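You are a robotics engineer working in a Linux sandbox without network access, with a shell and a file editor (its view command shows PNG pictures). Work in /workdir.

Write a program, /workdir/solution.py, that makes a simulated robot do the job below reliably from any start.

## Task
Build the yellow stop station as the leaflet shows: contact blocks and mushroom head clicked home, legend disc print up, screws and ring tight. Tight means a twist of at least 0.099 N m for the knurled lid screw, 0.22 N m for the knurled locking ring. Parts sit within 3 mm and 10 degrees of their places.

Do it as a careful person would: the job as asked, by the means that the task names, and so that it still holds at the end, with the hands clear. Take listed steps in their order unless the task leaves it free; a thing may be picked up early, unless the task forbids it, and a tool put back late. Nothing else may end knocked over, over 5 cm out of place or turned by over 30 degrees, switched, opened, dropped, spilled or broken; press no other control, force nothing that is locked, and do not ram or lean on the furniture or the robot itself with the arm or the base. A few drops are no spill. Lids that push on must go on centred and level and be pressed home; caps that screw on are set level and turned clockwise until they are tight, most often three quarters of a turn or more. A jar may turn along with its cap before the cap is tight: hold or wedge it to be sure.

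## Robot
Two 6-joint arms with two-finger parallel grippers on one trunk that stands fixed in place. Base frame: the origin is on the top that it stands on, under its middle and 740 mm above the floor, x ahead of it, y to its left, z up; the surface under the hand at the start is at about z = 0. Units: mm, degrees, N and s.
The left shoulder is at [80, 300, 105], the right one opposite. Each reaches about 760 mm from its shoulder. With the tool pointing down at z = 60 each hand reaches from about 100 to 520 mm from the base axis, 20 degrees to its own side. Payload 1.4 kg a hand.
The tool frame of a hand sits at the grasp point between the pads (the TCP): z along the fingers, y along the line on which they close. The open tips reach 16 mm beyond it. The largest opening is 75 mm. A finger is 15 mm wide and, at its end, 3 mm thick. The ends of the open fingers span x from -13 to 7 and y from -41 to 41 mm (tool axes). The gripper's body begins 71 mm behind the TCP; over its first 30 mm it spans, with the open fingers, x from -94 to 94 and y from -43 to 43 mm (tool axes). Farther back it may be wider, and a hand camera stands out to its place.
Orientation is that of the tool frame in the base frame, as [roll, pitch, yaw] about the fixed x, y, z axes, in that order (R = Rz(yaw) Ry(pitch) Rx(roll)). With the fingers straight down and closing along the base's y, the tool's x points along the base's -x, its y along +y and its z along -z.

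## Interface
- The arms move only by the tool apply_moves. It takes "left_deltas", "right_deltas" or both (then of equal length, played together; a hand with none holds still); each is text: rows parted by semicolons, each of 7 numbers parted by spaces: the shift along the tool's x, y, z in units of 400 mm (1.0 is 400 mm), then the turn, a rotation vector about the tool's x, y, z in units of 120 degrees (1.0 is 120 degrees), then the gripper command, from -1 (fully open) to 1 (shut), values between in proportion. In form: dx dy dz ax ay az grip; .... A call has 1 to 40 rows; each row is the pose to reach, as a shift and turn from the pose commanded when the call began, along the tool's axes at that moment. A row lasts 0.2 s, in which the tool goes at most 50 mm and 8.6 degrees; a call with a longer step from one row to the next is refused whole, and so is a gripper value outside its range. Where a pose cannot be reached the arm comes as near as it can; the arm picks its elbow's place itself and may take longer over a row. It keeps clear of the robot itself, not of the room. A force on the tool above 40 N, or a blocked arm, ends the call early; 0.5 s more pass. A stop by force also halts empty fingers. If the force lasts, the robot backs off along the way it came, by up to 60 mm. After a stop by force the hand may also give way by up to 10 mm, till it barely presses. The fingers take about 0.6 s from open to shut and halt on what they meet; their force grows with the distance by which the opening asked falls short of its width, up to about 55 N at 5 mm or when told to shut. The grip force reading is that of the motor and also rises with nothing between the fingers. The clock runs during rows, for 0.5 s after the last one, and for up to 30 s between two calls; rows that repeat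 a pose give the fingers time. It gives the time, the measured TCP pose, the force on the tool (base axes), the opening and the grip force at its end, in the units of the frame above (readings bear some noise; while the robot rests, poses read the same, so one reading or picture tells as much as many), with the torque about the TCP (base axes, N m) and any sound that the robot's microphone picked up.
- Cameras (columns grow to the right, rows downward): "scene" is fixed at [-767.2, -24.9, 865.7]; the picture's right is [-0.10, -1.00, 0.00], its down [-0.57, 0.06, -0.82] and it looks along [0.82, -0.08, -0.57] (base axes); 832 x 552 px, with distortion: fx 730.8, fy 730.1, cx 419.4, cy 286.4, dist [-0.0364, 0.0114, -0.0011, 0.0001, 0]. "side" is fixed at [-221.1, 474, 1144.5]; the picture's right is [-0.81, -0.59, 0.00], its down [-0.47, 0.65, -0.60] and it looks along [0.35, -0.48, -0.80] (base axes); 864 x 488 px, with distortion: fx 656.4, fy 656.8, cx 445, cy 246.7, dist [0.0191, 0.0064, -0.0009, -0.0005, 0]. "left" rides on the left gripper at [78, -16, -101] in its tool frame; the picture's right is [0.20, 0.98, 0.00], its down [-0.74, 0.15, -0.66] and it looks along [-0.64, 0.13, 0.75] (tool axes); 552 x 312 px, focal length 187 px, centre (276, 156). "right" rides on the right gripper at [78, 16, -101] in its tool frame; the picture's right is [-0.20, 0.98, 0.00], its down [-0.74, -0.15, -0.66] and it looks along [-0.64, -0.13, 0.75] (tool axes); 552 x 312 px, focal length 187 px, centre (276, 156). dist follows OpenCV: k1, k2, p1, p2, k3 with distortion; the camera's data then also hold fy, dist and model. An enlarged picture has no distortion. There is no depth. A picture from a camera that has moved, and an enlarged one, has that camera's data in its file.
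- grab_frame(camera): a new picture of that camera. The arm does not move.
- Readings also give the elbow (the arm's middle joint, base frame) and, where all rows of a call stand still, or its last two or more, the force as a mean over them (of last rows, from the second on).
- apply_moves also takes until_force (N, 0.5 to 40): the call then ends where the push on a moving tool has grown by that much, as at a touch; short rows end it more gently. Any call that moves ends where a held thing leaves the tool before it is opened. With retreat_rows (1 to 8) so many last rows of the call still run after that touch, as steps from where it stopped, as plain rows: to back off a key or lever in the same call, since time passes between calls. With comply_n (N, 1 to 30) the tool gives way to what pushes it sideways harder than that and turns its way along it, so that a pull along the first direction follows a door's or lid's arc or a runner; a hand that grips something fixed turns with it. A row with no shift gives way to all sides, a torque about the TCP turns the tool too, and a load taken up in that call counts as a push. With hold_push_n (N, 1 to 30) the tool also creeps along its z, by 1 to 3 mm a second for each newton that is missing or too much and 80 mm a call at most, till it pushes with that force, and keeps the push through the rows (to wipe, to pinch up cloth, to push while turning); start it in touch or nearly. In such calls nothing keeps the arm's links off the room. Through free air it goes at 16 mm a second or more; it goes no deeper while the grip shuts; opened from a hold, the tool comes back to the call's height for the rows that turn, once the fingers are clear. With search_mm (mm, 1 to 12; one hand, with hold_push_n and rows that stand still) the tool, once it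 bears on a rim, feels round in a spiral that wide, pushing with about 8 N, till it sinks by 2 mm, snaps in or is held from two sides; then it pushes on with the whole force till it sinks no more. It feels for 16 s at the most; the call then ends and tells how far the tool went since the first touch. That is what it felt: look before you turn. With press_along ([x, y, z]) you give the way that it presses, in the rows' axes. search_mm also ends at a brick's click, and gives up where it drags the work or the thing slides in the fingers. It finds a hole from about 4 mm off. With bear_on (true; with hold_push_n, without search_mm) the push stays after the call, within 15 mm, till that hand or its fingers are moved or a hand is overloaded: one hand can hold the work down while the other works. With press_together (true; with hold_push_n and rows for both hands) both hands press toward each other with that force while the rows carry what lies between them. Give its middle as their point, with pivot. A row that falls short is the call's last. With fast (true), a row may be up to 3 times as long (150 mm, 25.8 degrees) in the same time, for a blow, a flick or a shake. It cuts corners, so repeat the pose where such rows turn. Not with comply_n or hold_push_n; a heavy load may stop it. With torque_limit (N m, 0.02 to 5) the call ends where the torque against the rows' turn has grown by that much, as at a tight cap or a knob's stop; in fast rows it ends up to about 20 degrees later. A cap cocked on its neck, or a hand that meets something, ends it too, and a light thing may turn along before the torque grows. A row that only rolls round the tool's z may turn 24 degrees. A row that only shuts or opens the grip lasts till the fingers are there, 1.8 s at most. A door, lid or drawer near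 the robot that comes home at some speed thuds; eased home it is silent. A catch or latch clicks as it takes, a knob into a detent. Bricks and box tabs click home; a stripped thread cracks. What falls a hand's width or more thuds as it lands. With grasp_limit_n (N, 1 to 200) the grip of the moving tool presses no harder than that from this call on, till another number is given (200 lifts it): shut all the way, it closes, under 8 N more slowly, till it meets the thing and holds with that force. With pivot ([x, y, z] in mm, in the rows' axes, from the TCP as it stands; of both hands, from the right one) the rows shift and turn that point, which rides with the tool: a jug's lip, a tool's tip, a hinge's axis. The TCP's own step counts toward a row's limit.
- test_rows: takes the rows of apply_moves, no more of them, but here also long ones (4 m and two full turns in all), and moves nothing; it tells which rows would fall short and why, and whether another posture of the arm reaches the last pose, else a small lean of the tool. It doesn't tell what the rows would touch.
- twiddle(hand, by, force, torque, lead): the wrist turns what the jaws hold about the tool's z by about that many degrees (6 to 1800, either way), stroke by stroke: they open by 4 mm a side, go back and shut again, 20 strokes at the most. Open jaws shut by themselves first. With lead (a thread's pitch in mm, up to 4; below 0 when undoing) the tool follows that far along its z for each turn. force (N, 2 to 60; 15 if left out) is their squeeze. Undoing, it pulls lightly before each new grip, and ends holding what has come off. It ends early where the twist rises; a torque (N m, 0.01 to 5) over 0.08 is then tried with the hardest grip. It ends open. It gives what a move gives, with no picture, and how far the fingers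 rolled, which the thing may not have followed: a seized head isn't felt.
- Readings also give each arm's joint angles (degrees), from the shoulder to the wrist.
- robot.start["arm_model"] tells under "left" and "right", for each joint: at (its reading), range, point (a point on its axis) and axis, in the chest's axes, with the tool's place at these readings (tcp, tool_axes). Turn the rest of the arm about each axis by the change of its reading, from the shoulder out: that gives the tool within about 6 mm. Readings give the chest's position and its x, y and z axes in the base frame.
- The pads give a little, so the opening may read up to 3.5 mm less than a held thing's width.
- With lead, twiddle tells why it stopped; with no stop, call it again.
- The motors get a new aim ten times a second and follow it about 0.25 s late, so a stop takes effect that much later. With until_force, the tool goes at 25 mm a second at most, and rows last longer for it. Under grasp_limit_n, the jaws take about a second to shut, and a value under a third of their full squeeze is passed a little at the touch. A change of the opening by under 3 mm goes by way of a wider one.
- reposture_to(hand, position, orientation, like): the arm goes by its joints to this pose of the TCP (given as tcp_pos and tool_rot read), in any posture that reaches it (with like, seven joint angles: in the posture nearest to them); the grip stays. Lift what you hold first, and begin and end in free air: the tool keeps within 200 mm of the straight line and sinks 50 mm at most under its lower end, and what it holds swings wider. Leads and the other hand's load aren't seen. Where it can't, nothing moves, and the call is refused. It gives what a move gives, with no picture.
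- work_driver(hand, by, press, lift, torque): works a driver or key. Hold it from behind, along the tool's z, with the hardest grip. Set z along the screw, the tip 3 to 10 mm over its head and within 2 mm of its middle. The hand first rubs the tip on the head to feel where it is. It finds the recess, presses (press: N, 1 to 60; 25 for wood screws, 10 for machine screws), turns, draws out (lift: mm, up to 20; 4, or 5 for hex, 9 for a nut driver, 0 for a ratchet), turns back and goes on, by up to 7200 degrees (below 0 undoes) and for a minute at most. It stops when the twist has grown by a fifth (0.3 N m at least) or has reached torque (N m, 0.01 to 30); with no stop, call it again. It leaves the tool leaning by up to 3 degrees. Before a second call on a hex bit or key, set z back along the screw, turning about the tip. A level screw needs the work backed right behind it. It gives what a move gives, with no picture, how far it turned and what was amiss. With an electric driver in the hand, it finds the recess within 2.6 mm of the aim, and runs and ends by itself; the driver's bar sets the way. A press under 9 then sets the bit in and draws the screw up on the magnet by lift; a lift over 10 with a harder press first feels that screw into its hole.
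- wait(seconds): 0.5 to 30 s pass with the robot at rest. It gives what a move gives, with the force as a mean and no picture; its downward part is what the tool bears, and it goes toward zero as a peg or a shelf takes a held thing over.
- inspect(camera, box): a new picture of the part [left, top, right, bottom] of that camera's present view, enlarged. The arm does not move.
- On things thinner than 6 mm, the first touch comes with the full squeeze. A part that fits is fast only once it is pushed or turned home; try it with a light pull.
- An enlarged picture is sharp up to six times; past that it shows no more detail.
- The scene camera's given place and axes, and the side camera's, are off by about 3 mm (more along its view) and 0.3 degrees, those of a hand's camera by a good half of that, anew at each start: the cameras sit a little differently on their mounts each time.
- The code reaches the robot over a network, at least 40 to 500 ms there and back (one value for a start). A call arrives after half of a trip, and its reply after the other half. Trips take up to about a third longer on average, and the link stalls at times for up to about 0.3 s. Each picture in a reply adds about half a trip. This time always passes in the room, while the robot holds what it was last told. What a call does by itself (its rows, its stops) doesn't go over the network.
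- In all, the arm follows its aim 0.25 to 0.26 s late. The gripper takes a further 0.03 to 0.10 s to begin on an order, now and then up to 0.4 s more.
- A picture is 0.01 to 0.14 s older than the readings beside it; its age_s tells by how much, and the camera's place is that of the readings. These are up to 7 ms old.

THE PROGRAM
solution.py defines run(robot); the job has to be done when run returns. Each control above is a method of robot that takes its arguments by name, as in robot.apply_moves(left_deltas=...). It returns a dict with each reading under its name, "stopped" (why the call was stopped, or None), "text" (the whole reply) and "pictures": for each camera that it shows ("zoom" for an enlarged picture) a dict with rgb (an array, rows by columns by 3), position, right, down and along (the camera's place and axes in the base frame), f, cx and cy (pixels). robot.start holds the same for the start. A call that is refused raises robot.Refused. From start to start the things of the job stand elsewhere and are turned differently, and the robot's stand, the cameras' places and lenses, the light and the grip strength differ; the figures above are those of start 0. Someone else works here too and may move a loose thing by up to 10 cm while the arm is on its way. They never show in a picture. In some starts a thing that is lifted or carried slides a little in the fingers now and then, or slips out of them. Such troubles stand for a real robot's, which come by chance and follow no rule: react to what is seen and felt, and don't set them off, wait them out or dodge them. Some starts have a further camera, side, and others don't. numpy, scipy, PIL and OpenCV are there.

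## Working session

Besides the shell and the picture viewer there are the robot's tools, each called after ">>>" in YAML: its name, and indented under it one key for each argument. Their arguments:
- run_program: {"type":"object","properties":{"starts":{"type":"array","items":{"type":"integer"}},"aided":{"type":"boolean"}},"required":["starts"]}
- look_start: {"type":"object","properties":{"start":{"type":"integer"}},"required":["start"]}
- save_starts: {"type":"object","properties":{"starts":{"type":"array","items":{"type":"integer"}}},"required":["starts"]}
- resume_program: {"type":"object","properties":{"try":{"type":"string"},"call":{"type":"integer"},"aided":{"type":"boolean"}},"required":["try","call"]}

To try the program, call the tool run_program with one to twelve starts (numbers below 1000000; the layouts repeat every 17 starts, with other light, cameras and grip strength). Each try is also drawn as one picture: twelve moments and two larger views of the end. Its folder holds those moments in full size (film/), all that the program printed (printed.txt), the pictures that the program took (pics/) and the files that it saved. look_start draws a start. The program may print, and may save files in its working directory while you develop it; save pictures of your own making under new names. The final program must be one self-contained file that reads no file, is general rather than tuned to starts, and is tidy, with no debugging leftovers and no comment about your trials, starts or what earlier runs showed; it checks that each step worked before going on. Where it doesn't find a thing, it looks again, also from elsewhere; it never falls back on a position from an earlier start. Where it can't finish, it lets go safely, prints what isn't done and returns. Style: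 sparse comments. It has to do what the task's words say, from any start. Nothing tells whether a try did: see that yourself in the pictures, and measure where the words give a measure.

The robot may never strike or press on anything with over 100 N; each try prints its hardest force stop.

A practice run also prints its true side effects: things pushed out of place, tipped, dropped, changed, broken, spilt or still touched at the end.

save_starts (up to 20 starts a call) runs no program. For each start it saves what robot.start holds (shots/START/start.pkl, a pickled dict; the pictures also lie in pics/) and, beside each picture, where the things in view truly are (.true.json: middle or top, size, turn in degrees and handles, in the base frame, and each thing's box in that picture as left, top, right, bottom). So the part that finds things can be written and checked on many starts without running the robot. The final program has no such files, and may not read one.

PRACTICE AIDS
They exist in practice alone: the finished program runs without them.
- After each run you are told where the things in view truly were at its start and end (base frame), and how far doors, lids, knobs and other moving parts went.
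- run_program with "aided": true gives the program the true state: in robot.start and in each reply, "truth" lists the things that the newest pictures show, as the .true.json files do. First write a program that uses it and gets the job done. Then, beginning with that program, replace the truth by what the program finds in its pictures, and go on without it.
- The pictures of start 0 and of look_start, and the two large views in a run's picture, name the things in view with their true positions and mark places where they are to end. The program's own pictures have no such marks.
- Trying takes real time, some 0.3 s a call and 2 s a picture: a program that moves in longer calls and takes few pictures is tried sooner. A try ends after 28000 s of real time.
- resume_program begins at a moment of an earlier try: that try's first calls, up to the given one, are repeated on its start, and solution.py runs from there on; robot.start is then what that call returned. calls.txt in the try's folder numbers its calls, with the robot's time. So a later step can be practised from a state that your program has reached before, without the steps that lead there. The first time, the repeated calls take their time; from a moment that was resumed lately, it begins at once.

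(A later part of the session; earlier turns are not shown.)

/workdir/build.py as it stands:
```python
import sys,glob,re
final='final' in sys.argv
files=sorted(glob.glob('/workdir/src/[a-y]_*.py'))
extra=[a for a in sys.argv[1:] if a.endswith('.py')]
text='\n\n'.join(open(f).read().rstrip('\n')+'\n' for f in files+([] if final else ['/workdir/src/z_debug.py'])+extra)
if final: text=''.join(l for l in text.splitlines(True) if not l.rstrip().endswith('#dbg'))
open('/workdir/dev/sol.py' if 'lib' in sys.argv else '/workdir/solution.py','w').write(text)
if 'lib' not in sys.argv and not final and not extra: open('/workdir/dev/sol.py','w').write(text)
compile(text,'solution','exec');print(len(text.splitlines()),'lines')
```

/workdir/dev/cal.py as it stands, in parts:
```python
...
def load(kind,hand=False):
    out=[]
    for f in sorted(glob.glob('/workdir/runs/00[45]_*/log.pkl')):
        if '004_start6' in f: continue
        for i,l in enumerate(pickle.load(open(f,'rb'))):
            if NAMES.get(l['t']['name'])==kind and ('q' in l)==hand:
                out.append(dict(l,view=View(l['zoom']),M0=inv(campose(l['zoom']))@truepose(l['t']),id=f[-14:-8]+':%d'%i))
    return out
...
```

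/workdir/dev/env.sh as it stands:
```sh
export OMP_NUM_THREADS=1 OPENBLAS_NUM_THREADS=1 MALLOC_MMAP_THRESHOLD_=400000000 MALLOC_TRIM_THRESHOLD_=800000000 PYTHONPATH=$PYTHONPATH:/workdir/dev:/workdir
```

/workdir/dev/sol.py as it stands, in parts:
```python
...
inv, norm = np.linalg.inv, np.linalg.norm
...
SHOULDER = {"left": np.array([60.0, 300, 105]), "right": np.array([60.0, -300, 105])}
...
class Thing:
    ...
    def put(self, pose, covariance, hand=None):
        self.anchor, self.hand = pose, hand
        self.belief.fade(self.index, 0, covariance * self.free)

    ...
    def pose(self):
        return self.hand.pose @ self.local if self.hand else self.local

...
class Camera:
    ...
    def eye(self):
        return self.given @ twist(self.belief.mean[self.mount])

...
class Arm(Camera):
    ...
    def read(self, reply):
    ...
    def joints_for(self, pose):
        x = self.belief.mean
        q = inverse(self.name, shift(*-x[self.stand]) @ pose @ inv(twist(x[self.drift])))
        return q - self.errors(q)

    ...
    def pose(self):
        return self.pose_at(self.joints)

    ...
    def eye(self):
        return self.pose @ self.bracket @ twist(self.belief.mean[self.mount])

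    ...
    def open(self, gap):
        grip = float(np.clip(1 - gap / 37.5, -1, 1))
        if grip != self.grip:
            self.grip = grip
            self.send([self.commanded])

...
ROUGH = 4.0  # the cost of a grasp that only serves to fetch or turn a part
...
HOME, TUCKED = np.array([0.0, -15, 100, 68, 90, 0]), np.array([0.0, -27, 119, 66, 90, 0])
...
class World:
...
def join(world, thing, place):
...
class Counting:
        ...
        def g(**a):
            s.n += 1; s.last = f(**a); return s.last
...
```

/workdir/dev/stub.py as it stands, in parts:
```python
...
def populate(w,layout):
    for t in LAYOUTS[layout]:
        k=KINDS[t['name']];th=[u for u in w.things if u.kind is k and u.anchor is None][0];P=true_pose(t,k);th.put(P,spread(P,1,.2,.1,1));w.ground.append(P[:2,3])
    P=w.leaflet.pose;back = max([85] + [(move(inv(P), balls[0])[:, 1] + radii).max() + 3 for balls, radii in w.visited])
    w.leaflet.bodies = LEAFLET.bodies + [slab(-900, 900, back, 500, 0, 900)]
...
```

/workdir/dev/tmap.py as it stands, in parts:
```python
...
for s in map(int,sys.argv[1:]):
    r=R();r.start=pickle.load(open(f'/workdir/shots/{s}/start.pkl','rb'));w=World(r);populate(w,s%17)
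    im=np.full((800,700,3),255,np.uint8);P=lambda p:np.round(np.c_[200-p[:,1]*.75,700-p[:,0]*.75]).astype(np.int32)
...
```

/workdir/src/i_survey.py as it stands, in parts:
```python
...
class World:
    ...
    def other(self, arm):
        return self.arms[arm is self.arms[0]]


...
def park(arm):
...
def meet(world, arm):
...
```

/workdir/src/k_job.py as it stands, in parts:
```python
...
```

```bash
    hops = (holds[:, None] + holds).min((2, 3)) + norm(poses[:, None, :2, 3] - poses[:, :2, 3], axis=2) / 300
    rest = (holds + ends).min((1, 2))
    for _ in range(2):
        rest = np.minimum(rest, (hops + rest + 5).min(1))
    return poses, holds, rest + 5 + norm(poses[:, :2, 3] - thing.pose[:2, 3], axis=1) / 300


def choose_grasp(world, thing, places):
    """How the cheapest way to one of the places begins: arm, grasp, makeshift, and whether it leads straight there."""
    kind, spaces = thing.kind, [Space(world, arm, [thing]) for arm in world.arms]
    ends = np.array([fitting_costs(space, kind, kind.grasps, places).min((0, 2)) for space in spaces])
    for variants in ([None], [None] + MAKESHIFTS):
        picks = np.array([[grasp_costs(space, kind, kind.grasps, thing.pose[None], None, variant)[0]
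                           + 2 * (not space.arm.met) + 4 * bool(variant) for space in spaces] for variant in variants])
        if picks.min() < 9:
            break
    total = (picks[0].min(2) + ends)[None]
    if not total.min() < ends.min() + 7:
        _, holds, rest = stopovers(world, thing, spaces, ends)
        total = np.r_[total, [picks.min((0, 3)) + (holds + rest[:, None, None]).min(0)]]
    if total.min() == np.inf:
        raise Trouble(f"no grasp brings the {kind.name} to its place")
    detour, side, index = np.unravel_index(total.argmin(), total.shape)
    picks = picks[:None if detour else 1, side, index]
    variant, like = np.unravel_index(picks.argmin(), picks.shape)
    grasp = kind.grasps[index]._replace(pose=kind.turns[like] @ kind.grasps[index].pose)
    log("  plan", kind.name, thing.pose[:3, 3], world.arms[side].name, "total %.1f" % total.min(), "via table" if detour else "direct", "lean %.0f" % leaning(thing.pose @ grasp.pose), "w", grasp.width, grasp.cost, variants[variant], "tilt %.2f" % (thing.pose @ grasp.pose)[2, 1])  #dbg
    return world.arms[side], grasp, variants[variant] or (0, 0), not detour


def choose_target(world, arm, places):
    """Where a part is to go as it is held: a place and a like turn, or else no place and a pose on the table."""
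    thing, kind, space = arm.load, arm.load.kind, Space(world, arm)
    held = [Grasp(inv(thing.local), arm.gap, 0, 0)]
    if arm.chances > 0:
        costs = fitting_costs(space, kind, held, places, (0, 0))[:, 0]
        index, like = np.unravel_index(costs.argmin(), costs.shape)
        log("  target", index, "%.1f" % costs.min())  #dbg
        if costs.min() < np.inf:
            return places[index], kind.turns[like]
    spaces = [Space(world, either, [thing]) for either in world.arms]
    ends = np.array([fitting_costs(either, kind, kind.grasps, places).min((0, 2)) for either in spaces])
    poses, _, rest = stopovers(world, thing, spaces, ends)
    costs = grasp_costs(space, kind, held, shift(z=1) @ poses, None, (0, 0))[:, 0] + np.minimum(rest, 99)[:, None]
    index, like = np.unravel_index(costs.argmin(), costs.shape)
    log("  target table", poses[index][:3, 3], "%.1f" % costs.min(), "rest %.1f" % rest[index])  #dbg
    if costs.min() == np.inf:
        raise Trouble(f"the {kind.name} can't be set down as it is held")
    return None, poses[index] @ kind.turns[like]
''')
E
cat > src/h_search.py <<'E'
# ---------------------------------------------------------------------------------------------- finding things

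LEAFLET_PRINT = [(153, 0, 235), (-48, 0, 143), (-149, 0, 138), (56, 0, 111), (-100, 0, 61), (102, 0, 48)]  # yellow
CELL = 3.0
CELLS = np.stack(np.meshgrid(np.arange(-120, 780, CELL), np.arange(-750, 750, CELL)), -1)


def table_tone(view, eye):
    """The features of the table, which is the bluest large surface."""
    f = view.sample_at(move(inv(eye), np.insert(CELLS[50:-50:3, 40:-60:3], 2, 0, -1)), view.features, np.nan)
    f = f[~np.isnan(f[..., 0])]
    f = f[f[:, 0] > np.percentile(f[:, 0], 30)]
    warmth = f[:, 1] + f[:, 2]
    return np.median(f[warmth < np.percentile(warmth, 15) + 0.1], 0)


def colour_classes(view, tone):
    light, a, b = np.moveaxis(view.features - tone, -1, 0)
    plain, grey = (abs(a - 0.1) < 0.35) & (abs(b - 0.15) < 0.45), 1.9 * a + 2.7 * b
    light = light - np.percentile(np.r_[light[plain & (grey < 0.3) & (light > -0.7)], 0], 60)
    grey, dim = np.clip(grey / 0.5 - 0.3, 0, 1), np.clip(-light / 0.5 - 0.3, 0, 1)
    maps = dict(red=(a > 0.7) & (a > 0.95 * b), yellow=(b > 0.65) & (a < 0.95 * b) & (a > -0.3), green=a < -0.45,
                dark=plain * np.clip(-light / 0.4 - 1.4, 0, 1), drab=plain * np.maximum(dim, 0.7 * grey),
                grey=plain * grey * (light > -0.6), table=plain * (grey < 0.7) * (dim < 0.7))
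    return {name: image.astype(np.float32) for name, image in maps.items()}


def overview(camera):
    view = camera.shoot()
    camera.tone = table_tone(view, camera.eye)
    return view, colour_classes(view, camera.tone)


def leaflet_pose(cameras):
    """Searches the pose in which the leaflet's print and its lower edge match what the cameras show."""
    spots = move(LEAFLET_BOARD, LEAFLET_PRINT)
    sheet = move(LEAFLET_BOARD, [(x, 0, z) for x in (-200, -20, 200) for z in (12, 90, 190)])
    front = np.array([(x, -112, 0) for x in (-205, -100, 0, 100, 205)])
    sights = [(*overview(camera), inv(camera.eye)) for camera in cameras]

    def match(x, y, yaw, blur):
        poses, scores = shift(x, y) @ turn("z", yaw), []
        for view, maps, seen in sights:
            maps = cv2.GaussianBlur(np.dstack([maps["yellow"], maps["table"]]), (0, 0), blur)
            on, beside, ahead = (view.sample_at(move(seen @ poses, p), maps, 0) for p in (spots, sheet, front))
            scores.append(np.sqrt(on[..., 0]).mean(1) - beside.sum(2).mean(1) / 2 + ahead[..., 1].mean(1) / 3)
        return np.array(scores)

    guesses = np.array([(r * np.cos(a), r * np.sin(a), np.degrees(a) - 90 + turned) for r in range(360, 800, 20)
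                        for a in np.arange(-0.9, 0.9, 20 / r) for turned in range(-70, 71, 7)])
    for step, blur in ((8, 7), (3, 4), (1, 2.5)):
        best = guesses[(np.maximum(match(*guesses.T, blur), 0)**2).sum(0).argmax()]
        guesses = best + np.array(list(itertools.product(range(-3, 4), repeat=3))) * [step, step, step / 3]
    log("  leaflet", best, match(*best[:, None], 2.5).ravel())  #dbg
    return shift(*best[:2]) @ turn("z", best[2]) if match(*best[:, None], 2.5).max() > 0.72 else None


def holder_pose(cameras, disc):
    """The pose of the holder under the disc in which its top covers least of what looks like table."""
    poses = shift(*disc.pose[:2, 3]) @ turn("z", np.arange(0, 360, 2)) @ shift(-45)
    top, score = [(x, y, 18) for x in range(-75, 10, 6) for y in (-16, -8, 0, 8, 16)], 0
    for camera in cameras:
        view, maps = overview(camera)
        score += view.sample_at(move(inv(camera.eye) @ poses, top), maps["drab"] - maps["table"], 0).mean(1)
    return poses[score.argmax()]


def worth_a_look(world, points):
    """Which points of the table the hands can reach and nothing fixed stands on."""
    x, y, _ = np.moveaxis(points, -1, 0)
    fine = (np.hypot(x - 60, abs(y) - 300) < 720) & (np.hypot(x, y) > 62) & (x > -60)
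    fine &= (abs(x - 55) > 42) | (abs(abs(y) - 300) > 105)
    if not world.station.lost:
        fine &= norm(points - world.station.middle, axis=-1) < 560
    if not world.leaflet.lost:
        along, behind, _ = np.moveaxis(move(inv(world.leaflet.pose), points), -1, 0)
        fine &= behind < np.where(abs(along) < 210, -85, 80)
    return fine


def hidden(camera, spot):
    """Whether the robot itself, or a thing that this camera has placed well, stands in the way to a spot."""
    world, eye = camera.world, camera.eye[:3, 3]
    balls = [(move(MAST[2].pose, np.outer(range(-300, 260, 30), [0, 0, 1])), np.full(19, 28))]
    for arm in world.arms:
        centres, radii = arm_balls(arm, arm.joints[None], arm.gap)
        balls.append((centres[0, :4], radii[:4]) if arm is camera else (centres[0], radii))
    centres, radii = (np.concatenate(column) for column in zip(*balls))
    share = np.clip((centres - eye) @ (spot - eye) / norm(spot - eye)**2, 0, 1)
    if (norm(eye + np.outer(share, spot - eye) - centres, axis=1) < 0.8 * radii).any():
        return True
    vague = [thing for thing in world.known() if thing.kind.sign and camera.doubt(thing) > 2.5]
    return any(model.cast(pose, [(spot - eye) @ camera.eye[:3, :3]])[1][0] >= 0 for model, pose in camera.around(*vague))


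def likely_spots(camera, view, maps, kind):
    """Places on the table with a patch of the kind's colour and size, the likeliest first."""
    colour, _, height, radius = kind.sign
    points = np.insert(CELLS, 2, height, -1)
    patch, table = (view.sample_at(move(inv(camera.eye), points), maps[name], 0) for name in (colour, "table"))
    inner, outer = (cv2.GaussianBlur(patch, (0, 0), k * radius / CELL) for k in (0.6, 1.5))
    score = (inner - outer) * np.clip(cv2.GaussianBlur(table, (0, 0), 2 * radius / CELL) * 4 - 0.8, 0, 1)
    size = int(2 * radius / CELL) | 1
    peaks = (score > (0.04 if kind is RING else 0.12)) & (score == cv2.dilate(score, np.ones((size, size))))
    spots = points[peaks][np.argsort(-score[peaks])]
    return (spot for spot in spots[worth_a_look(camera.world, spots)] if not hidden(camera, spot))


def silhouette(kind, pixels, size, band):
    """A template that weighs the patch of the kind's colour against a band round it."""
    image = np.zeros(size, np.uint8)
    for solid, corners in zip(kind.model.solids, np.split(pixels, kind.model.firsts)):
        if solid.weight > 0:
            hull = cv2.convexHull(np.int32(corners * 8))
            cv2.fillConvexPoly(image, hull, 1 + (solid.material == kind.sign.material), shift=3)
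    patch = np.float32(image == 2)
    rim = cv2.dilate(patch, np.ones((2 * band + 1,) * 2)) * (image == 0)
    return patch / (patch.sum() + 1) - rim / (rim.sum() + 1)


def identify(camera, view, maps, kind, spot, others):
    """The pose near a spot in which a kind of thing explains the view best, and a merit of 0 to 1."""
    (colour, _, _, radius), eye, seen, hunches = kind.sign, camera.eye, inv(camera.eye), []
    scale = view.focal / move(seen, [spot])[0, 2]
    shrink = min(1.0, (0.7 if radius > 20 else 1.4) / scale)
    reach, half = (int(scale * shrink * mm) for mm in (20 + 0.5 * radius, 1.5 * (kind.model.size + 5)))
    centre = view.project(move(seen, [spot]))[0]
    image = cv2.warpAffine(cv2.GaussianBlur(maps[colour], (0, 0), 0.4 / shrink),
                           np.c_[shrink * np.eye(2), half + reach - shrink * centre], (2 * (half + reach),) * 2)
    for number, rest in enumerate(kind.rests):
        found = []
        for yaw in np.arange(0, 360 / len(kind.turns) if rest[2, 2]**2 > 0.9 else 360, 15):
            pose = shift(*spot[:2]) @ turn("z", yaw) @ rest
            pixels = (view.project(move(seen @ pose, kind.model.points)) - centre) * shrink + half
            template = silhouette(kind, pixels, (2 * half, 2 * half), max(2, int(4 * scale * shrink)))
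            _, score, _, corner = cv2.minMaxLoc(cv2.matchTemplate(image, template, cv2.TM_CCORR))
            way = eye[:3, :3] @ view.rays([centre + (np.array(corner) - reach) / shrink])[0]
            place = eye[:3, 3] + way * (spot[2] - eye[2, 3]) / way[2]
            found.append((score, shift(*place - spot) @ pose, 0.06 * (number > 0)))
        scores = np.array([score for score, _, _ in found])
        hunches += [found[k] for k in np.flatnonzero((scores >= np.roll(scores, 1)) & (scores >= np.roll(scores, -1)))]
    best, best_pose = 0.0, None
    for score, pose, handicap in sorted(hunches, key=lambda hunch: hunch[2] - hunch[0])[:4]:
        if score > 0.2:
            doubt = spread(pose, 3, 0.3, 0.3, 8) + camera.belief.predict(camera.terms(pose))
            fit = Fit(view, kind.model, seen @ pose, doubt, others, start=seen @ pose)
            debug_hunch(view, kind, score, fit, eye)  #dbg
            merit = (2 * fit.support + min(score / (0.5 if colour in ("drab", "grey") else 0.8), 1)) / 3 - handicap
            if merit > best and fit.support > 0.55:
                best, best_pose = merit, eye @ fit.pose
    return best_pose, best


def levelled(kind, pose):
    """The nearest pose in which a kind of thing rests on the table."""
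    rest = max(kind.rests, key=lambda rest: max(((pose @ kind.turns)[:, 2, :3]) @ rest[2, :3]))
    pose = max(pose @ kind.turns, key=lambda M: M[2, :3] @ rest[2, :3]) @ inv(rest)
    return shift(*pose[:2, 3]) @ turn("z", np.degrees(np.arctan2(pose[1, 0], pose[0, 0]))) @ rest


def nearest_like(kind, pose, reference):
    return max(pose @ kind.turns, key=lambda M: np.trace(inv(M) @ reference))


def recognise(camera, kind, spot):
    """Takes a close picture of a spot. If a thing of that kind is there, it is measured and returned."""
    view = camera.shoot_at([spot], 25 + kind.model.size)
    things = [t for t in camera.world.things if t.kind is kind and not t.hand]
    near = [t for t in things if not t.lost and norm((t.middle - spot)[:2]) < 3 * camera.doubt(t) + 25]
    maps, others = colour_classes(view, camera.tone), camera.around(*near)
    pose, merit = identify(camera, view, maps, kind, spot, others)
    debug_recognise(camera, view, kind, spot, others, pose, merit)  #dbg
    rivals = [other for other in (HEAD, RED_BLOCK) if other is not kind and kind.sign.colour == "red"]
    if merit < 0.72 or any(identify(camera, view, maps, other, spot, others)[1] > merit for other in rivals):
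        return None
    middle = move(pose, [kind.model.middle])[0]
    near = [t for t in near if norm((t.middle - middle)[:2]) < 3 * camera.doubt(t) + 20]
    thing = min(near, key=lambda t: norm(t.middle - middle), default=next((t for t in things if t.lost), None))
    if thing is None:
        return None
    if not thing.lost:
        pose = nearest_like(kind, pose, thing.pose)
        if norm(untwist(inv(pose) @ thing.pose)[3:]) < 25 and camera.measure(view, thing, start=pose):
            return thing
        thing.lose()
    rest = levelled(kind, pose)
    rest = rest if thing.last is None else nearest_like(kind, rest, thing.last)
    thing.put(rest, spread(rest, 40, 0.2, 0.1, 20))
    if camera.measure(view, thing, start=nearest_like(kind, pose, rest)):
        return thing
    thing.anchor = None
    return None


def scan(camera):
    """Forgets the things that the camera shows to be gone, and looks for those that are missing."""
    world, (view, maps) = camera.world, overview(camera)
    for thing in world.known():
        if thing.kind.sign and thing.kind is not RING and not thing.hand:
            points = thing.middle + (3 * camera.doubt(thing) + 3) * (np.indices((5, 5, 5)).reshape(3, 1, -1).T / 2 - 1)
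            if view.sample_at(move(inv(camera.eye), points), maps["table"], 0).min() > 0.9:
                log("  GONE", thing.kind.name, thing.middle, camera.name)  #dbg
                thing.lose()
    for kind in dict.fromkeys(thing.kind for thing in world.things if thing.kind.sign):
        things, tries = [t for t in world.things if t.kind is kind and not t.hand], 3
        spots = None
        while tries and any(t.lost or camera.doubt(t) > 2.5 for t in things):
            spots = spots or likely_spots(camera, view, maps, kind)
            spot = next(spots, None)
            if spot is None:
                break
            tries -= recognise(camera, kind, spot) is None
E
cat > src/i_survey.py <<'E'
# ---------------------------------------------------------------------------------------------- looking round

PARTS = [BASE, LID, DISC, HEAD, RED_BLOCK, RED_BLOCK, GREEN_BLOCK, SCREW, SCREW, GROMMET, GROMMET, RING]
LOOKOUTS = np.array([(0, -15, 100, 85, 90, 0), (0, 8, 78, 80, 90, 0), (0, 25, 55, 75, 90, 0), (0, -5, 98, 87, 90, 100),
                     (0, -5, 98, 87, 90, -100)], float)
SWING = np.eye(6)[0]


class World:
    def __init__(self, robot):
        self.robot, self.belief = robot, Belief()
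        self.arms = [Arm(self, side) for side in ("right", "left")]
        self.fixed = [Camera(self, name) for name in ("scene", "side") if name in robot.start["pictures"]]
        self.things = [Thing(self.belief, kind) for kind in PARTS + [HOLDER, LEAFLET]]
        self.station, self.holder, self.leaflet = self.things[0], self.things[-2], self.things[-1]
        self.ground = [SHOULDER[arm.name][:2] for arm in self.arms] + [np.zeros(2)]
        self.visited = [arm_balls(arm, arm.joints[None], arm.gap) for arm in self.arms]
        self.filled = []

    def known(self):
        return [thing for thing in self.things if not thing.lost]

    def other(self, arm):
        return self.arms[arm is self.arms[0]]


def find_leaflet(world, cameras):
    """Places the leaflet, and a wall behind it that keeps the arms from going further than where they began."""
    pose = leaflet_pose(cameras)
    if pose is not None:
        back = max([85] + [(move(inv(pose), balls[0])[:, 1] + radii).max() + 3 for balls, radii in world.visited])
        world.leaflet.put(pose, np.eye(6))
        world.leaflet.bodies = LEAFLET.bodies + [slab(-900, 900, back, 500, 0, 900)]
    return pose is not None


def park(arm):
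    """Tucks an arm in, then swings it as far aside as there is known to be room."""
    swings = np.arange(30, -31, -6) * np.sign(SHOULDER[arm.name][1])
    goals = TUCKED + np.outer(np.r_[arm.joints[0], swings], SWING)
    room = Space(arm.world, arm).clearance(goals, arm.gap)
    aside = goals[1 + room[1:].argmax()]
    if abs(arm.joints - aside).max() > 7:
        if room[0] > 10 and abs(arm.joints - goals[0]).max() > 7:
            arm.travel(goals[0])
        if not arm.world.leaflet.lost:
            arm.travel(aside)


def sight(arm, q, points):
    """How well the hand camera would show each point from each posture, from 0 to 1."""
    tools = np.array([arm.pose_at(joints) for joints in q])
    X = move(inv(tools @ arm.bracket), points)
    u, v = np.moveaxis(arm.whole.project(X) / arm.whole.size * 2 - 1, -1, 0)
    return (abs(u) < 0.85) * (v > -0.85) * (v < np.where(abs(u) < 0.5, -0.15, 0.5)) * np.exp(-norm(X, axis=2) / 350)


def lookouts(world, points, count):
    """Moves the hands to one posture after another that shows most of the points not seen yet, and yields them."""
    wanted, shapes = np.ones(len(points)), [TUCKED] if world.leaflet.lost else LOOKOUTS
    postures = np.array([q + swing * SWING for q in shapes for swing in range(-90, 91, 15)])
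    for _ in range(count):
        gains = np.array([sight(arm, postures, points) * (1 if arm.met else 0.4) for arm in world.arms])
        for arm, gain in zip(world.arms, gains):
            load = move(arm.load.local, arm.load.kind.balls) if arm.load else ()
            gain[Space(world, arm).clearance(postures, 75, load) < 18] = 0
            gain[(postures[:, 0] * np.sign(SHOULDER[arm.name][1]) > 0) & world.leaflet.lost] = 0
        side, k = np.unravel_index((gains @ wanted).argmax(), gains.shape[:2])
        if not gains[side, k].any():
            return
        wanted *= 1 - np.minimum(2.2 * gains[side, k], 0.9)
        world.arms[side].travel(postures[k], 75)
        yield world.arms[side]


def search(world, things):
    """Looks from one place after another, first where they were last, until the things are found."""
    def stations():
        yield from world.fixed
        for thing in things:
            if thing.lost and thing.last is not None:
                yield from lookouts(world, np.indices((5, 5, 1)).reshape(3, -1).T * 45.0 - [90, 90, 0]
                                    + [*thing.last[:2, 3], 10], 2)
        points = np.insert(CELLS[::12, ::12].reshape(-1, 2), 2, 10, 1)
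        for k, arm in enumerate(lookouts(world, points[worth_a_look(world, points)], 10)):
            yield from [arm] + (world.fixed if k % 3 == 0 else [])

    cameras = stations()
    while any(thing.lost for thing in things):
        camera = next(cameras, None)
        if camera is None:
            return False
        scan(camera)
    return True


def meet(world, arm):
    """Learns an arm's errors by looking at its fingers, and at the station from several sides."""
    station = world.station
    park(world.other(arm))
    for gap in (75, 40):
        arm.open(gap)
        arm.find_fingers()
    out = station.middle - SHOULDER[arm.name]
    for yaw, height in ((0, 130), (60, 100), (-60, 100), (0, 80)):
        poses = np.array([shift(*station.middle[:2], height + station.model.points[:, 2].max() / 2)
                          @ turn("z", np.degrees(np.arctan2(out[1], out[0]))) @ turn("y", 180 - lean)
                          @ turn("z", -yaw) @ shift(z=-back) for back in (0, 60) for lean in (15, 30, 45, 60)])
        q = arm.joints_for(poses)
        q = q[((q > LOWEST + 2) & (q < HIGHEST - 2)).all(1)]
        q = q[Space(world, arm).clearance(q, arm.gap) > 15]
        if len(q):
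            arm.travel(q[0])
            arm.met |= arm.measure(arm.view_of(station, border=25 + 2 * arm.doubt(station)), station)
            scan(arm)
            if station.lost:
                break
    if not arm.met:
        raise Trouble(f"the {arm.name} hand doesn't see the base")


def survey(world):
    """Finds what stands on the table. Parts that stay missing are sought again when their turn comes."""
    find_leaflet(world, world.fixed)
    for camera in world.fixed:
        scan(camera)
    for arm in world.arms:
        park(arm)
    if not search(world, [world.station]):
        raise Trouble("the base is not to be seen")
    arm = min(world.arms, key=lambda arm: norm(world.station.middle - SHOULDER[arm.name]))
    meet(world, arm)
    ahead = [(x, y, 150) for x in (450, 550, 650) for y in range(-100, 200, 50)]
    if world.leaflet.lost and not any(find_leaflet(world, world.fixed + [hand]) for hand in lookouts(world, ahead, 5)):
        raise Trouble("the leaflet is not to be seen")
    search(world, [thing for thing in world.things if thing.kind.sign])
    for disc in (thing for thing in world.known() if thing.kind is DISC):
        pose = holder_pose(world.fixed + list(lookouts(world, [disc.middle], 1)), disc)
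        world.holder.put(pose, spread(pose, 2, 0.2, 0.1, 3))
    world.ground += [thing.pose[:2, 3] for thing in world.known()]
E
cat > src/j_handling.py <<'E'
# ---------------------------------------------------------------------------------------------- handling parts

PADS = shift(z=TIP - 3)


def confirm(arm, *things, border=8.0):
    """Measures things anew from where the hand is. One that isn't where it should be is given up for lost."""
    view = arm.view_of(*things, border=border)
    for thing in things:
        if arm.measure(view, thing) or thing.hand and find_in_hand(arm):
            continue
        if thing.hand:
            arm.chances = 0
        else:
            thing.lose()
        raise Trouble(f"the {thing.kind.name} is not where it should be")


def find_in_hand(arm, *hunches):
    """Looks for the held part wherever it may have slid or swung to between the pads."""
    thing, view = arm.load, arm.view_of(arm.load, border=25)
    slips = [PADS @ shift(x, 0, z) @ turn("y", angle) @ inv(PADS)
             for x, z in ((0, 0), (6, 0), (-6, 0), (0, 6), (0, -6)) for angle in range(-45, 46, 15)]
    poses = [arm.pose @ local for local in hunches] + [arm.pose @ slip @ thing.local for slip in slips]
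    support, pose = arm.best_of(view, thing, poses, thing.leeway + 0.01 * np.eye(6))
    if support > thing.kind.least:
        thing.put(inv(arm.pose) @ pose, thing.leeway / 9, arm)
    return support > thing.kind.least and arm.measure(view, thing)


def withdraw(arm, rise=12.0):
    """Lifts the hand and draws it back along its fingers, as far as the arm reaches."""
    for stages in (slice(2, 4), slice(2, 3), slice(1, 2)):
        poses = approach(arm.pose, rise)[stages]
        if not np.isnan(arm.joints_for(poses)).any():
            return arm.glide(*poses)


def take(arm, thing, tool):
    """Notes that the shut fingers have drawn the part between them."""
    seen = untwist(inv(arm.pose @ PADS) @ thing.pose @ tool @ PADS)
    A = adjoint(tool @ PADS)
    thing.put(PADS @ twist(seen * [1, 0, 1, 0, 1, 0]) @ inv(tool @ PADS),
              A @ np.diag(np.square([0.7, 0.3, 0.7, 0.7, 2, 1.0])) @ A.T, arm)
    arm.load = thing


def let_go(arm, wider):
    thing, pose, arm.load = arm.load, arm.load.pose, None
    thing.put(pose, spread(pose, 1, 1, 1, 2))
    arm.open(arm.gap + wider)


def pick(world, arm, thing, grasp, makeshift):
    def goal(stage=0):
        return approach(skewed(thing.pose @ grasp.pose, *makeshift))[stage]

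    park(world.other(arm))
    arm.travel(goal(3), opening(grasp, makeshift[0]))
    planned = goal()
    if recognise(arm, thing.kind, thing.middle) is not thing and not thing.lost:
        confirm(arm, thing, border=20)
    if thing.lost or norm(untwist(inv(planned) @ goal()) * [1, 1, 1, 0.6, 0.6, 0.6]) > 9:
        raise Trouble(f"the {thing.kind.name} has been moved")
    arm.glide(goal(2))
    for _ in range(3):
        arm.settle(goal(2), 8)
        confirm(arm, thing)
        if norm((arm.pose - goal(2))[:2, 3]) < 1.5:
            break
    arm.sink(goal())
    for _ in range(3):
        log("  at grasp", (arm.pose - goal())[:3, 3])  #dbg
        if norm((arm.pose - goal())[:3, 3] * [0.5, 0.5, 1]) < 1.3:
            break
        arm.settle(goal(), 6)
    arm.shut()
    log("  shut", arm.gap, grasp.width, arm.reply[arm.name + "_grasp_force"])  #dbg
    where, as_it_lay = arm.pose, inv(arm.pose) @ thing.pose
    if arm.gap > max(1, grasp.width - 6):
        take(arm, thing, grasp.pose)
        withdraw(arm)
        if arm.measure(arm.view_of(thing), thing) or find_in_hand(arm, as_it_lay):
            return
        arm.glide(shift(z=12) @ where)
        arm.sink(where)
        arm.load = None
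    thing.lose()
    arm.open(opening(grasp, makeshift[0]))
    raise Trouble(f"the {thing.kind.name} was not grasped")


def set_down(world, arm, pose):
    def goal(stage=0):
        return approach(pose @ inv(thing.local))[stage]

    thing = arm.load
    arm.travel(goal(3))
    if not arm.measure(arm.view_of(thing), thing):
        find_in_hand(arm)
    arm.glide(goal(2))
    arm.sink(shift(z=-0.5) @ goal())
    let_go(arm, 10)
    pose = nearest_like(thing.kind, levelled(thing.kind, thing.pose), thing.pose)
    thing.put(pose, spread(pose, 2, 0.2, 0.1, 3))
    withdraw(arm)
    if recognise(arm, thing.kind, thing.middle) is not thing and not thing.lost:
        confirm(arm, thing, border=20)


def fetch(world, kind, places):
    """Gets a part into a hand so that it can go into one of the places, by way of the table if need be."""
    for _ in range(6):
        if not search(world, [world.station]):
            raise Trouble("the base is not to be seen")
        arm = next((arm for arm in world.arms if arm.load), None)
        if arm is None:
            things = [thing for thing in world.things if thing.kind is kind]
            for camera in world.fixed:
                scan(camera)
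            search(world, things + [world.station])
            things = [thing for thing in things if not thing.lost]
            if not things or world.station.lost:
                raise Trouble(f"the {kind.name} or the base is not to be seen")
            thing = min(things, key=lambda thing: norm(thing.middle - world.station.middle))
            arm, grasp, makeshift, direct = choose_grasp(world, thing, places)
            if not arm.met:
                meet(world, arm)
                continue
            arm.chances = 3 * direct
            pick(world, arm, thing, grasp, makeshift)
        place, pose = choose_target(world, arm, places)
        if place:
            return arm, place, pose
        set_down(world, arm, pose)
    raise Trouble(f"the {kind.name} can't be grasped as it has to be")


def recover(world):
    """Gets the hands clear after a step that went wrong."""
    for arm in world.arms:
        with contextlib.suppress(Trouble):
            if arm.grip == 1 and not arm.load:
                arm.open(arm.gap + 8)
            if arm.pose[2, 3] < 70 or Space(world, arm).clearance(arm.joints[None], arm.gap)[0] < 10:
                withdraw(arm, 20)
            if arm.met:
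                scan(arm)


def insist(world, step, *arguments, tries=8):
    """Does a step, and again if it goes wrong."""
    for left in reversed(range(tries)):
        try:
            return step(world, *arguments)
        except Trouble as trouble:
            print(f"{trouble}; {'trying again' if left else 'giving up'}")
            log("TROUBLE", trouble, "t=%.0f" % max(arm.reply["clock"] for arm in world.arms))  #dbg
            recover(world)
            if not left:
                raise
E
git mv 2>/dev/null; mv src/j_job.py dev/old_job.py
cat > src/k_job.py <<'E'
# ---------------------------------------------------------------------------------------------- the job

SLOTS = [Place(shift(x, 0, 13.9), 0, 6.1, 50, 12, 14) for x in (-17, 0, 17)]
NOTCHES = [Place(shift(x, 0, 23.4), 11.5, 18.6, 37, 12, 0) for x in (-35.6, 35.6)]
LID_PLACE = Place(shift(z=43), 0, 5, 22, 12, 15)
HOLES = [Place(shift(s * 28, s * 27, 77), 14, 33.6, 42, 20, 0) for s in (1, -1)]
DISC_PLACE = Place(shift(z=77), 7.5, 14.3, 33, 12, 0)
RING_PLACE = Place(shift(z=79), 9.5, 12.3, 31, 5, 0)
HEAD_PLACE = Place(shift(z=92.7), 0, 9.8, 18, 12, 20)
STEPS = [(GREEN_BLOCK, SLOTS[1:2]), (RED_BLOCK, SLOTS[::2]), (RED_BLOCK, SLOTS[::2]), (GROMMET, NOTCHES),
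         (GROMMET, NOTCHES), (LID, [LID_PLACE]), (SCREW, HOLES), (SCREW, HOLES), (DISC, [DISC_PLACE]),
         (RING, [RING_PLACE]), (HEAD, [HEAD_PLACE])]

# Width and height of the pinch, how high the part stands on the start of its thread, the turn from there to its
# seat, and the twist in N m to leave it with.
Thread = collections.namedtuple("Thread", "width height start angle twist")
THREADS = {SCREW: Thread(15.4, 4, 3, 1450, 0.16), RING: Thread(31.3, 3, 9.5, 2200, 0.29)}
ROLL_FRICTION = SLACK[5] * STIFFNESS[5]


def offset(world, thing, place):
    """How a part stands to its place: the shift of its lowest point and its turn."""
    seat, foot = world.station.pose @ place.pose, shift(z=thing.model.points[:, 2].min())
    return untwist(inv(seat @ foot) @ nearest_like(thing.kind, thing.pose, seat) @ foot)


def offer(world, arm, place, goal):
    """Brings the held part in line with its place, just above where it enters."""
    thing = arm.load
    arm.travel(goal(place.clear + 3))
    confirm(arm, world.station, thing, border=15)
    arm.settle(goal(place.clear + 3), 6)
    confirm(arm, world.station, thing)
    arm.glide(goal(place.clear), goal(place.entry + 5), speed=0.2)
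    for count in range(8):
        arm.settle(goal(place.entry + 4))
        thing.loosen(np.diag(np.square([0.05, 0.05, 0.05, 0.1, 0.1, 0.1])))
        confirm(arm, world.station, thing)
        miss = offset(world, thing, place)
        log("  miss", miss)  #dbg
        if norm(miss[:2]) < 0.7 + 0.2 * count and abs(miss[3:5 if thing.kind.round else 6]).max() < 1.3:
            return
    raise Trouble(f"the {thing.kind.name} doesn't come in line with its place")


def lower(world, arm, place, goal):
    """Lets the held part down into its place and presses it home if it needs that."""
    thing, arm.clicked = arm.load, False
    for height in [place.entry - 6] * (place.entry > place.release + 12) + [place.release]:
        for effort in (1, 1.5, 2):
            arm.sink(goal(height + 1 - 2 * effort))
            if place.force:
                arm.press(thing.pose[:3, 3], effort * place.force)
            confirm(arm, world.station, thing)
            log("  lowered", height, offset(world, thing, place), arm.clicked)  #dbg
            down = offset(world, thing, place)[2] < min(height + 3, (height + place.entry) / 2)
            if down and (arm.clicked or not place.force or thing.kind is LID):
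                break
        if not down:
            raise Trouble(f"the {thing.kind.name} doesn't go in")
    if place.force and thing.kind is not LID and not arm.clicked:
        before = arm.pose[2, 3]
        arm.press(thing.pose[:3, 3], -6)
        if arm.pose[2, 3] > before + 3:
            raise Trouble(f"the {thing.kind.name} doesn't click home")


def height_of(world, arm, thing, place):
    """How high a loose part stands above its place; inf if it isn't in line with it."""
    seat = nearest_like(thing.kind, world.station.pose @ place.pose, thing.pose)
    thing.put(seat, thing.leeway)
    view = arm.view_of(world.station, thing, border=12)
    arm.measure(view, world.station)
    seat = nearest_like(thing.kind, world.station.pose @ place.pose, seat)
    poses = shift(z=np.arange(0, place.entry + 2, 2.5)) @ seat
    support, pose = arm.best_of(view, thing, poses, np.diag(np.square([0.8, 0.8, 1.2, 1.5, 1.5, 1])))
    thing.put(pose, spread(pose, 1, 1, 1, 2))
    log("  height", thing.kind.name, "%.2f" % support, offset(world, thing, place))  #dbg
    return offset(world, thing, place)[2] if support > thing.kind.least - 0.1 else np.inf


def put_in(world, kind, places):
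    """Fetches a part and leaves it in one of the places, a threaded one on the start of its thread."""
    def goal(height):
        return world.station.pose @ shift(z=height) @ place.pose @ like @ inv(thing.local)

    arm, place, like = fetch(world, kind, places)
    thing = arm.load
    arm.chances -= 1
    offer(world, arm, place, goal)
    clear = goal(place.clear)
    try:
        lower(world, arm, place, goal)
    except Trouble:
        arm.glide(shift(z=clear[2, 3] - arm.pose[2, 3]) @ arm.pose)
        raise
    let_go(arm, 7)
    withdraw(arm, 20)
    if not place.force and kind is not RING:
        height = height_of(world, arm, thing, place)
        if height > (THREADS[kind].start if kind in THREADS else 0) + 2.5:
            if height == np.inf:
                thing.lose()
            raise Trouble(f"the {kind.name} has not dropped into its place")
    return arm, thing, place


def widest_stroke(world, arm, thing, place, thread):
    """Pinches about a part's axis, 3 degrees apart, that make the widest clockwise turn there is room for."""
    tools = np.array([place.pose @ pinch(thread.height, azimuth, 0) for azimuth in range(180, -180, -3)])
    ways = np.stack([shift(z=up) @ world.station.pose @ tools for up in (-1, 5)])
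    free = Space(world, arm, [thing]).strain(ways, thread.width + 9) < 4
    order = np.roll(np.arange(len(free)), -free.argmin())
    runs = [list(run) for ok, run in itertools.groupby(order, free.__getitem__) if ok]
    if max(map(len, runs), default=0) < 20:
        raise Trouble(f"there is no room to turn the {thing.kind.name}")
    return tools[max(runs, key=len)]


def wring(arm, path, twist):
    """Turns on in small steps, with the hardest grip and bearing down, and tells whether the twist was reached."""
    lead, felt = arm.lead(arm.pose[:3, 3], 8), []
    arm.shut()
    arm.send(path[0] + np.outer([0.3, 0.7, 1], lead))
    for joints in path[1:]:
        arm.send([joints + lead])
        felt.append(arm.reply[arm.name + "_ft_torque"][2] - ROLL_FRICTION)
        if len(felt) > 2 and min(np.mean(felt[-3:]), felt[-1]) > twist or len(felt) > 7 and max(felt) < 0.4 * twist:
            break
    log("  wring", np.array(felt), "z %.1f" % arm.pose[2, 3])  #dbg
    arm.send(np.linspace(arm.commanded, arm.joints, 3)[1:])
    return np.mean(felt[-3:]) > twist


def screw_down(world, arm, thing, place):
    """Runs a part down its thread stroke by stroke and tightens it."""
    def joints(poses, up=0.0):
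        return arm.joints_for(shift(z=up) @ world.station.pose @ poses)

    thread, limit, turned = THREADS[thing.kind], 0.1, 0
    if not search(world, [world.station]):
        raise Trouble("the base is not to be seen")
    tools, gap = widest_stroke(world, arm, thing, place, thread), thread.width + 9
    arm.open(gap)
    above = next((up for up in (26, 22, 18) if not np.isnan(joints(tools[0], up)).any()), 14)
    arm.travel(joints(tools[0], above))
    confirm(arm, world.station, border=15)
    arm.settle(shift(z=above) @ world.station.pose @ tools[0], 6)
    arm.sink(world.station.pose @ tools[0], 20)
    for _ in range(30):
        path = joints(tools, -1)
        arm.shut(28)
        if abs(arm.gap - thread.width) > 4:
            raise Trouble(f"the {thing.kind.name} is not between the fingers")
        free = arm.send(arm.rows_along(path, 3.4), fast=True, torque_limit=limit)
        reached = abs(path[:, 5] - arm.joints[5]).argmin()
        turned += 3 * reached
        log("  stroke", turned, free, arm.gap, arm.reply[arm.name + "_ft_torque"], "t=%.0f" % arm.reply["clock"])  #dbg
        arm.open(gap)
        arm.send(arm.rows_along(joints(tools[max(reached, 1)::-1], 1), 3.4), fast=True)
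        world.station.loosen(spread(world.station.pose, 0.3, 0, 0, 0.5))
        arm.measure(arm.view_of(world.station), world.station)
        if free and turned < 1.2 * thread.angle:
            continue
        arm.settle(world.station.pose @ tools[0], 6)
        tight = wring(arm, joints(tools[0] @ turn("z", np.arange(0, 50, 2))), thread.twist)
        arm.open(gap)
        if tight:
            arm.glide(shift(z=above) @ arm.pose)
            height_of(world, arm, thing, place)  #dbg
            return
        if turned > 1.7 * thread.angle:
            break
        limit += 0.02
        arm.settle(world.station.pose @ tools[0], 6)
    raise Trouble(f"the {thing.kind.name} doesn't get tight")


def join(world, thing, place):
    """Makes a part that is in its place a part of the station."""
    station, solids, sign = world.station, world.station.model.solids, world.station.kind.sign
    if thing.kind is LID:
        solids, sign = [solids[0], box(-37, 37, -36, 36, 10, 43, "black", weight=0)], LID.sign._replace(height=68)
        station.loosen(spread(station.pose, 0.5, 1, 0.5, 0.5))
    station.kind = Kind(BASE.name, solids + [solid.moved(place.pose) for solid in thing.model.solids],
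                        station.bodies + carried(thing.bodies, place.pose), sign, 2, least=BASE.least)
    station.model, station.bodies = station.kind.model, station.kind.bodies
    station.loosen(spread(station.pose, 0.3, 0, 0, 0.3))
    world.things.remove(thing)
    world.filled.append(place)


def assemble(world):
    for kind, places in STEPS[len(world.filled):]:
        places = [place for place in places if not any(place is filled for filled in world.filled)]
        arm, thing, place = insist(world, put_in, kind, places)
        if kind in THREADS:
            insist(world, screw_down, arm, thing, place, tries=3)
        join(world, thing, place)
        checkpoint(world, "DONE " + kind.name)  #dbg


def stand_clear(world):
    """Sets down whatever a hand still holds and takes both hands away."""
    for arm in world.arms:
        with contextlib.suppress(Trouble):
            if arm.load:
                arm.chances = 0
                set_down(world, arm, choose_target(world, arm, STEPS[len(world.filled)][1])[1])
        with contextlib.suppress(Trouble):
            park(arm)


def run(robot):
    robot = Counting(robot)  #dbg
    world = debug_world(robot)  #dbg
    if world is None:  #dbg
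      world = World(robot)  #dbg
      debug_setup(world)  #dbg
    try:
        if not any(arm.met for arm in world.arms):  #dbg
          insist(world, survey, tries=3)  #dbg
          debug_survey(world)  #dbg
        assemble(world)
    except Trouble as trouble:
        missing = ", ".join(kind.name for kind, _ in STEPS[len(world.filled):])
        print(f"Not done, as {trouble}: {missing}")
    stand_clear(world)
    log("END", len(world.filled), "t=%.0f" % max(arm.reply["clock"] for arm in world.arms), "cpu %.0f" % time.process_time())  #dbg
E
python3 - <<'E'
p='/workdir/src/b_shapes.py';s=open(p).read()
s=s.replace('''self.points[self.sharp].max(0)) / 2
''','''self.points[self.sharp].max(0)) / 2
        self.size = norm(self.points - self.middle, axis=1).max()
''');s=s.replace('''        eye, ways = inv(pose)[:3, 3], rays @ pose[:3, :3]''','''        eye, ways = inv(pose)[:3, 3], np.asarray(rays) @ pose[:3, :3]''');open(p,'w').write(s)
p='/workdir/src/z_debug.py';s=open(p).read()
s+='''def start_number(): return int(os.getcwd().split('start')[-1])
def debug_world(robot):
    if robot.start.get('clock', 0) > 0 or 'pictures' not in robot.start or 'scene' not in robot.start['pictures']: return restore(robot)[0]
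def debug_setup(w):
    if os.path.exists('/workdir/dev/noside') and start_number() % 2 == 0: w.fixed = w.fixed[:1]
    log('START', start_number(), 'layout', start_number() % 17, [c.name for c in w.fixed])
def debug_survey(w):
    exec(open('/workdir/dev/stub.py').read(), globals()); compare(w); checkpoint(w, 'survey')
'''
s=s.replace("'t=%.0f' % w.robot.last['clock'] if 'clock' in w.robot.last else ''","'t=%.0f' % max(a.reply['clock'] for a in w.arms)")
open(p,'w').write(s)
E
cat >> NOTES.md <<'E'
## Full program (src a..k), run() in k_job.py has #dbg scaffolding (final must restore `world = World(robot)`, `insist(world, survey)`). dev/noside file => even starts drop the side cam
E
touch dev/noside; . dev/env.sh; python3 build.py && python3 -m pyflakes solution.py 2>&1 | head
```

```text
1922 lines
python3.13: No module named pyflakes
```

```bash
cd /workdir && . dev/env.sh && cat > dev/tplan.py <<'E'
exec(open('/workdir/dev/sol.py').read());exec(open('/workdir/dev/stub.py').read())
import sys
class R: pass
for s in map(int,sys.argv[1:]):
    r=R();r.start=pickle.load(open(f'/workdir/shots/{s}/start.pkl','rb'));w=World(r);populate(w,s%17);w.belief.mean[w.arms[0].stand]=[float(os.environ.get('DX',0)),float(os.environ.get('DY',0)),0];t0=time.time()
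    for a in w.arms: a.joints=TUCKED+[-30 if a.name=='right' else 10,0,0,0,0,0]
    min(w.arms,key=lambda a:norm(w.station.middle-SHOULDER[a.name])).met=True
    print('== layout',s,w.station.pose[:2,3]);out=[]
    for kind,places in STEPS:
        th=min([t for t in w.things if t.kind is kind],key=lambda t:norm(t.middle-w.station.middle));places=[p for p in places if not any(p is u for u in w.filled)];o=kind.name[:5];pl=None
        for k in range(5):
            try:
                L=[];log=lambda *a:L.append(a);arm,g,sk,direct=choose_grasp(w,th,places);arm.met=True
                P=th.pose;arm.joints,q0=arm.joints_for(P@g.pose),arm.joints;th.put(inv(arm.pose)@P,np.eye(6),arm);arm.load=th;arm.gap=g.width;arm.chances=3*direct
                pl,M=choose_target(w,arm,places)
            except Trouble as e: o+=' FAIL@'+str(th.pose[:2,3])+str(e);arm.load=None;break
            finally: arm.load=None;arm.joints=q0
            o+=' %s%s/%s%s'%(arm.name[0],L[0][4][6:],L[0][6][5:],('*' if g.cost>=ROUGH else '')+(str(sk)+L[0][-1] if any(sk) else ''))
            if pl: break
            th.put(M,np.eye(6))
        join(w,th,pl or places[0]);out.append(o)
    print('  ',' | '.join(out),'%.0fs'%(time.time()-t0))
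E
(python3 dev/tplan.py 0 1 2 3 4 5 6 7 8 > /tmp/a.txt 2>&1 &  python3 dev/tplan.py 9 10 11 12 13 14 15 16 > /tmp/b.txt 2>&1; wait); cat /tmp/a.txt /tmp/b.txt
```

```text
== layout 0 [ 303. -132.]
   green r3.4/12 | red b r4.1/12 | red b r4.4/12 | gromm r3.7/12 | gromm r11.1/-25 r3.7/12 | lid r3.2/12 | screw r15.8/-12 r8.0/-35 | screw r15.5/12 r8.0/-35 | legen r3.6/22 | ring r3.8/12 | mushr r3.2/12 31s
== layout 1 [ 392. -185.]
   green r4.0/12 | red b r5.1/22 | red b r4.9/12 | gromm r4.7/22 | gromm r4.3/12 | lid r4.1/22 | screw r15.6/12 r8.5/-35 | screw r26.4/40(-20, 0)tilt 0.00 r9.2/-35 | legen r4.2/22 | ring r4.4/12 | mushr r3.8/12 23s
== layout 2 [ 330. -224.]
   green r3.2/12 | red b r3.9/12 | red b r4.1/12 | gromm r3.3/12 | gromm r3.7/12 | lid r3.2/12 | screw r14.7/12 r7.9/-35 | screw r15.2/12 r7.8/-35 | legen r3.5/22 | ring r5.5/32 | mushr r4.1/0 19s
== layout 3 [ 380. -214.]
   green r3.6/12 | red b r4.6/12 | red b r4.5/12 | gromm r3.8/12 | gromm r4.2/12 | lid r3.6/12 | screw r9.2/-35 | screw r16.0/12 r8.3/-35 | legen r4.0/22 | ring r5.4/22 | mushr r3.9/12 11s
== layout 4 [ 367. -121.]
   green r3.8/12 | red b r4.7/12 | red b r4.7/12 | gromm r4.0/12 | gromm r4.5/12 | lid r3.8/12 | screw r15.4/12 r8.5/-35 | screw r8.6/-35 | legen r4.2/22 | ring r4.7/12 | mushr r3.8/12 12s
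== layout 5 [ 369. -103.]
   green r4.1/12 | red b r4.7/12 | red b r4.7/12 | gromm r4.1/12 | gromm r14.7/-12* r4.3/12 | lid r3.9/12 | screw r16.0/12 r8.8/-35 | screw r8.9/-35 | legen r4.4/22 | ring r5.1/22 | mushr r3.9/12 17s
== layout 6 [ 282. -148.]
   green l8.5/32 | red b r9.2/-25 | red b r4.5/12 | gromm r3.3/12 | gromm l8.2/40 | lid r3.0/12 | screw r15.3/22 r7.8/-35 | screw r29.1/40(50, 0)tilt 0.00 r8.5/-35 | legen r3.1/12 | ring r3.6/12 | mushr r3.0/12 23s
== layout 7 [ 329. -306.]
   green r3.2/12 | red b r3.9/12 | red b r4.0/12 | gromm r3.2/12 | gromm r3.4/12 | lid r3.1/12 | screw r15.6/22 r7.9/-35 | screw r16.2/22 r7.9/-35 | legen r4.2/32 | ring r4.0/12 | mushr r3.0/12 18s
== layout 8 [282.  74.]
   green l3.7/12 | red b l4.6/12 | red b l4.6/12 | gromm l4.0/12 | gromm l4.0/12 | lid r6.8/12 | screw r11.0/-35 | screw r15.0/22 r9.4/-35 | legen l4.7/32 | ring r5.6/12 | mushr l3.4/12 10s
== layout 9 [305.  83.]
   green l3.8/12 | red b l4.6/12 | red b l6.8/-12 | gromm l4.3/12 | gromm l4.4/12 | lid l4.7/32 | screw l16.0/0 l8.3/-35 | screw l16.3/22 l9.4/-35 | legen l4.8/32 | ring l4.2/12 | mushr l3.6/12 18s
== layout 10 [ 400. -129.]
   green r4.3/12 | red b r5.0/12 | red b r5.2/12 | gromm r4.3/12 | gromm r4.6/12 | lid r4.0/12 | screw r8.9/-35 | screw r17.1/22 r8.8/-35 | legen r5.1/22 | ring r4.7/12 | mushr r4.1/12 11s
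== layout 11 [ 403. -191.]
   green r4.3/12 | red b r5.4/0 | red b r6.2/0 | gromm r4.3/12 | gromm r4.4/12 | lid r3.9/12 | screw r15.6/-12 r8.5/-35 | screw r16.3/12 r8.6/-35 | legen r5.1/32 | ring r4.4/12 | mushr r3.9/12 20s
== layout 12 [ 288. -193.]
   green r3.0/12 | red b r3.8/12 | red b r4.4/22 | gromm r3.1/12 | gromm r3.4/12 | lid r2.9/12 | screw r21.3/32(10, 0)tilt 0.00 r7.7/-35 | screw r7.8/-35 | legen r3.0/12 | ring r3.4/12 | mushr r2.8/12 18s
== layout 13 [ 361. -163.]
   green r3.6/12 | red b r4.5/12 | red b r4.4/12 | gromm r3.8/12 | gromm r4.2/12 | lid r3.5/12 | screw r15.1/12 r8.3/-35 | screw r15.6/46 | legen r4.2/22 | ring r4.2/12 | mushr r3.6/12 16s
== layout 14 [ 259. -305.]
   green r2.4/12 | red b r3.3/12 | red b r3.4/12 | gromm r2.7/12 | gromm r3.3/12 | lid r2.3/12 | screw r14.3/12 r7.5/-35 | screw r14.7/46 | legen r2.7/12 | ring r3.0/12 | mushr r2.4/12 15s
== layout 15 [ 378. -187.]
   green r4.1/12 | red b r5.0/12 | red b r4.8/12 | gromm r4.0/12 | gromm r4.6/22 | lid r3.7/12 | screw r15.4/12 r8.4/-35 | screw r38.4/46*(-15, 1.5)tilt -0.26 r9.1/-35 | legen r4.0/22 | ring r4.3/12 | mushr r3.6/12 20s
== layout 16 [ 371. -143.]
   green r3.8/12 | red b r4.8/12 | red b r4.7/12 | gromm r4.2/12 | gromm r4.7/12 | lid r3.8/12 | screw r15.2/12 r8.5/-35 | screw r15.5/12 r8.5/-35 | legen r5.2/32 | ring r6.1/32 | mushr r3.7/12 19s
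```

```bash
cd /workdir && . dev/env.sh && cat > dev/ed.py <<'E'
def sub(f,a,b,n=1):
    p='/workdir/src/'+f;s=open(p).read();assert s.count(a)>=1,(f,a);open(p,'w').write(s.replace(a,b) if n==0 else s.replace(a,b,n))
def cut(f,a,b,new):
    "replace from the start of a up to the start of b"
    p='/workdir/src/'+f;s=open(p).read();i=s.index(a);j=len(s) if b is None else s.index(b,i+1);open(p,'w').write(s[:i]+new+s[j:])
E
python3 - <<'E'
from ed import *
sub('i_survey.py','''        return self.arms[arm is self.arms[0]]
''','''        return self.arms[arm is self.arms[0]]

    @property
    def nearest_arm(self):
        return min(self.arms, key=lambda arm: norm(self.station.middle - SHOULDER[arm.name]))
''')
sub('i_survey.py','''    arm = min(world.arms, key=lambda arm: norm(world.station.middle - SHOULDER[arm.name]))
    meet(world, arm)
''','''    meet(world, world.nearest_arm)
''')
sub('k_job.py','def screw_down(world, arm, thing, place):','def screw_down(world, thing, place):')
sub('k_job.py','''    tools, gap = widest''','''    arm = world.nearest_arm
    park(world.other(arm))
    tools, gap = widest''')
sub('k_job.py','    return arm, thing, place\n','    return thing, place\n')
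sub('k_job.py','arm, thing, place = insist(','thing, place = insist(')
sub('k_job.py','screw_down, arm, thing','screw_down, thing')
E
python3 build.py
```

```text
1927 lines
```

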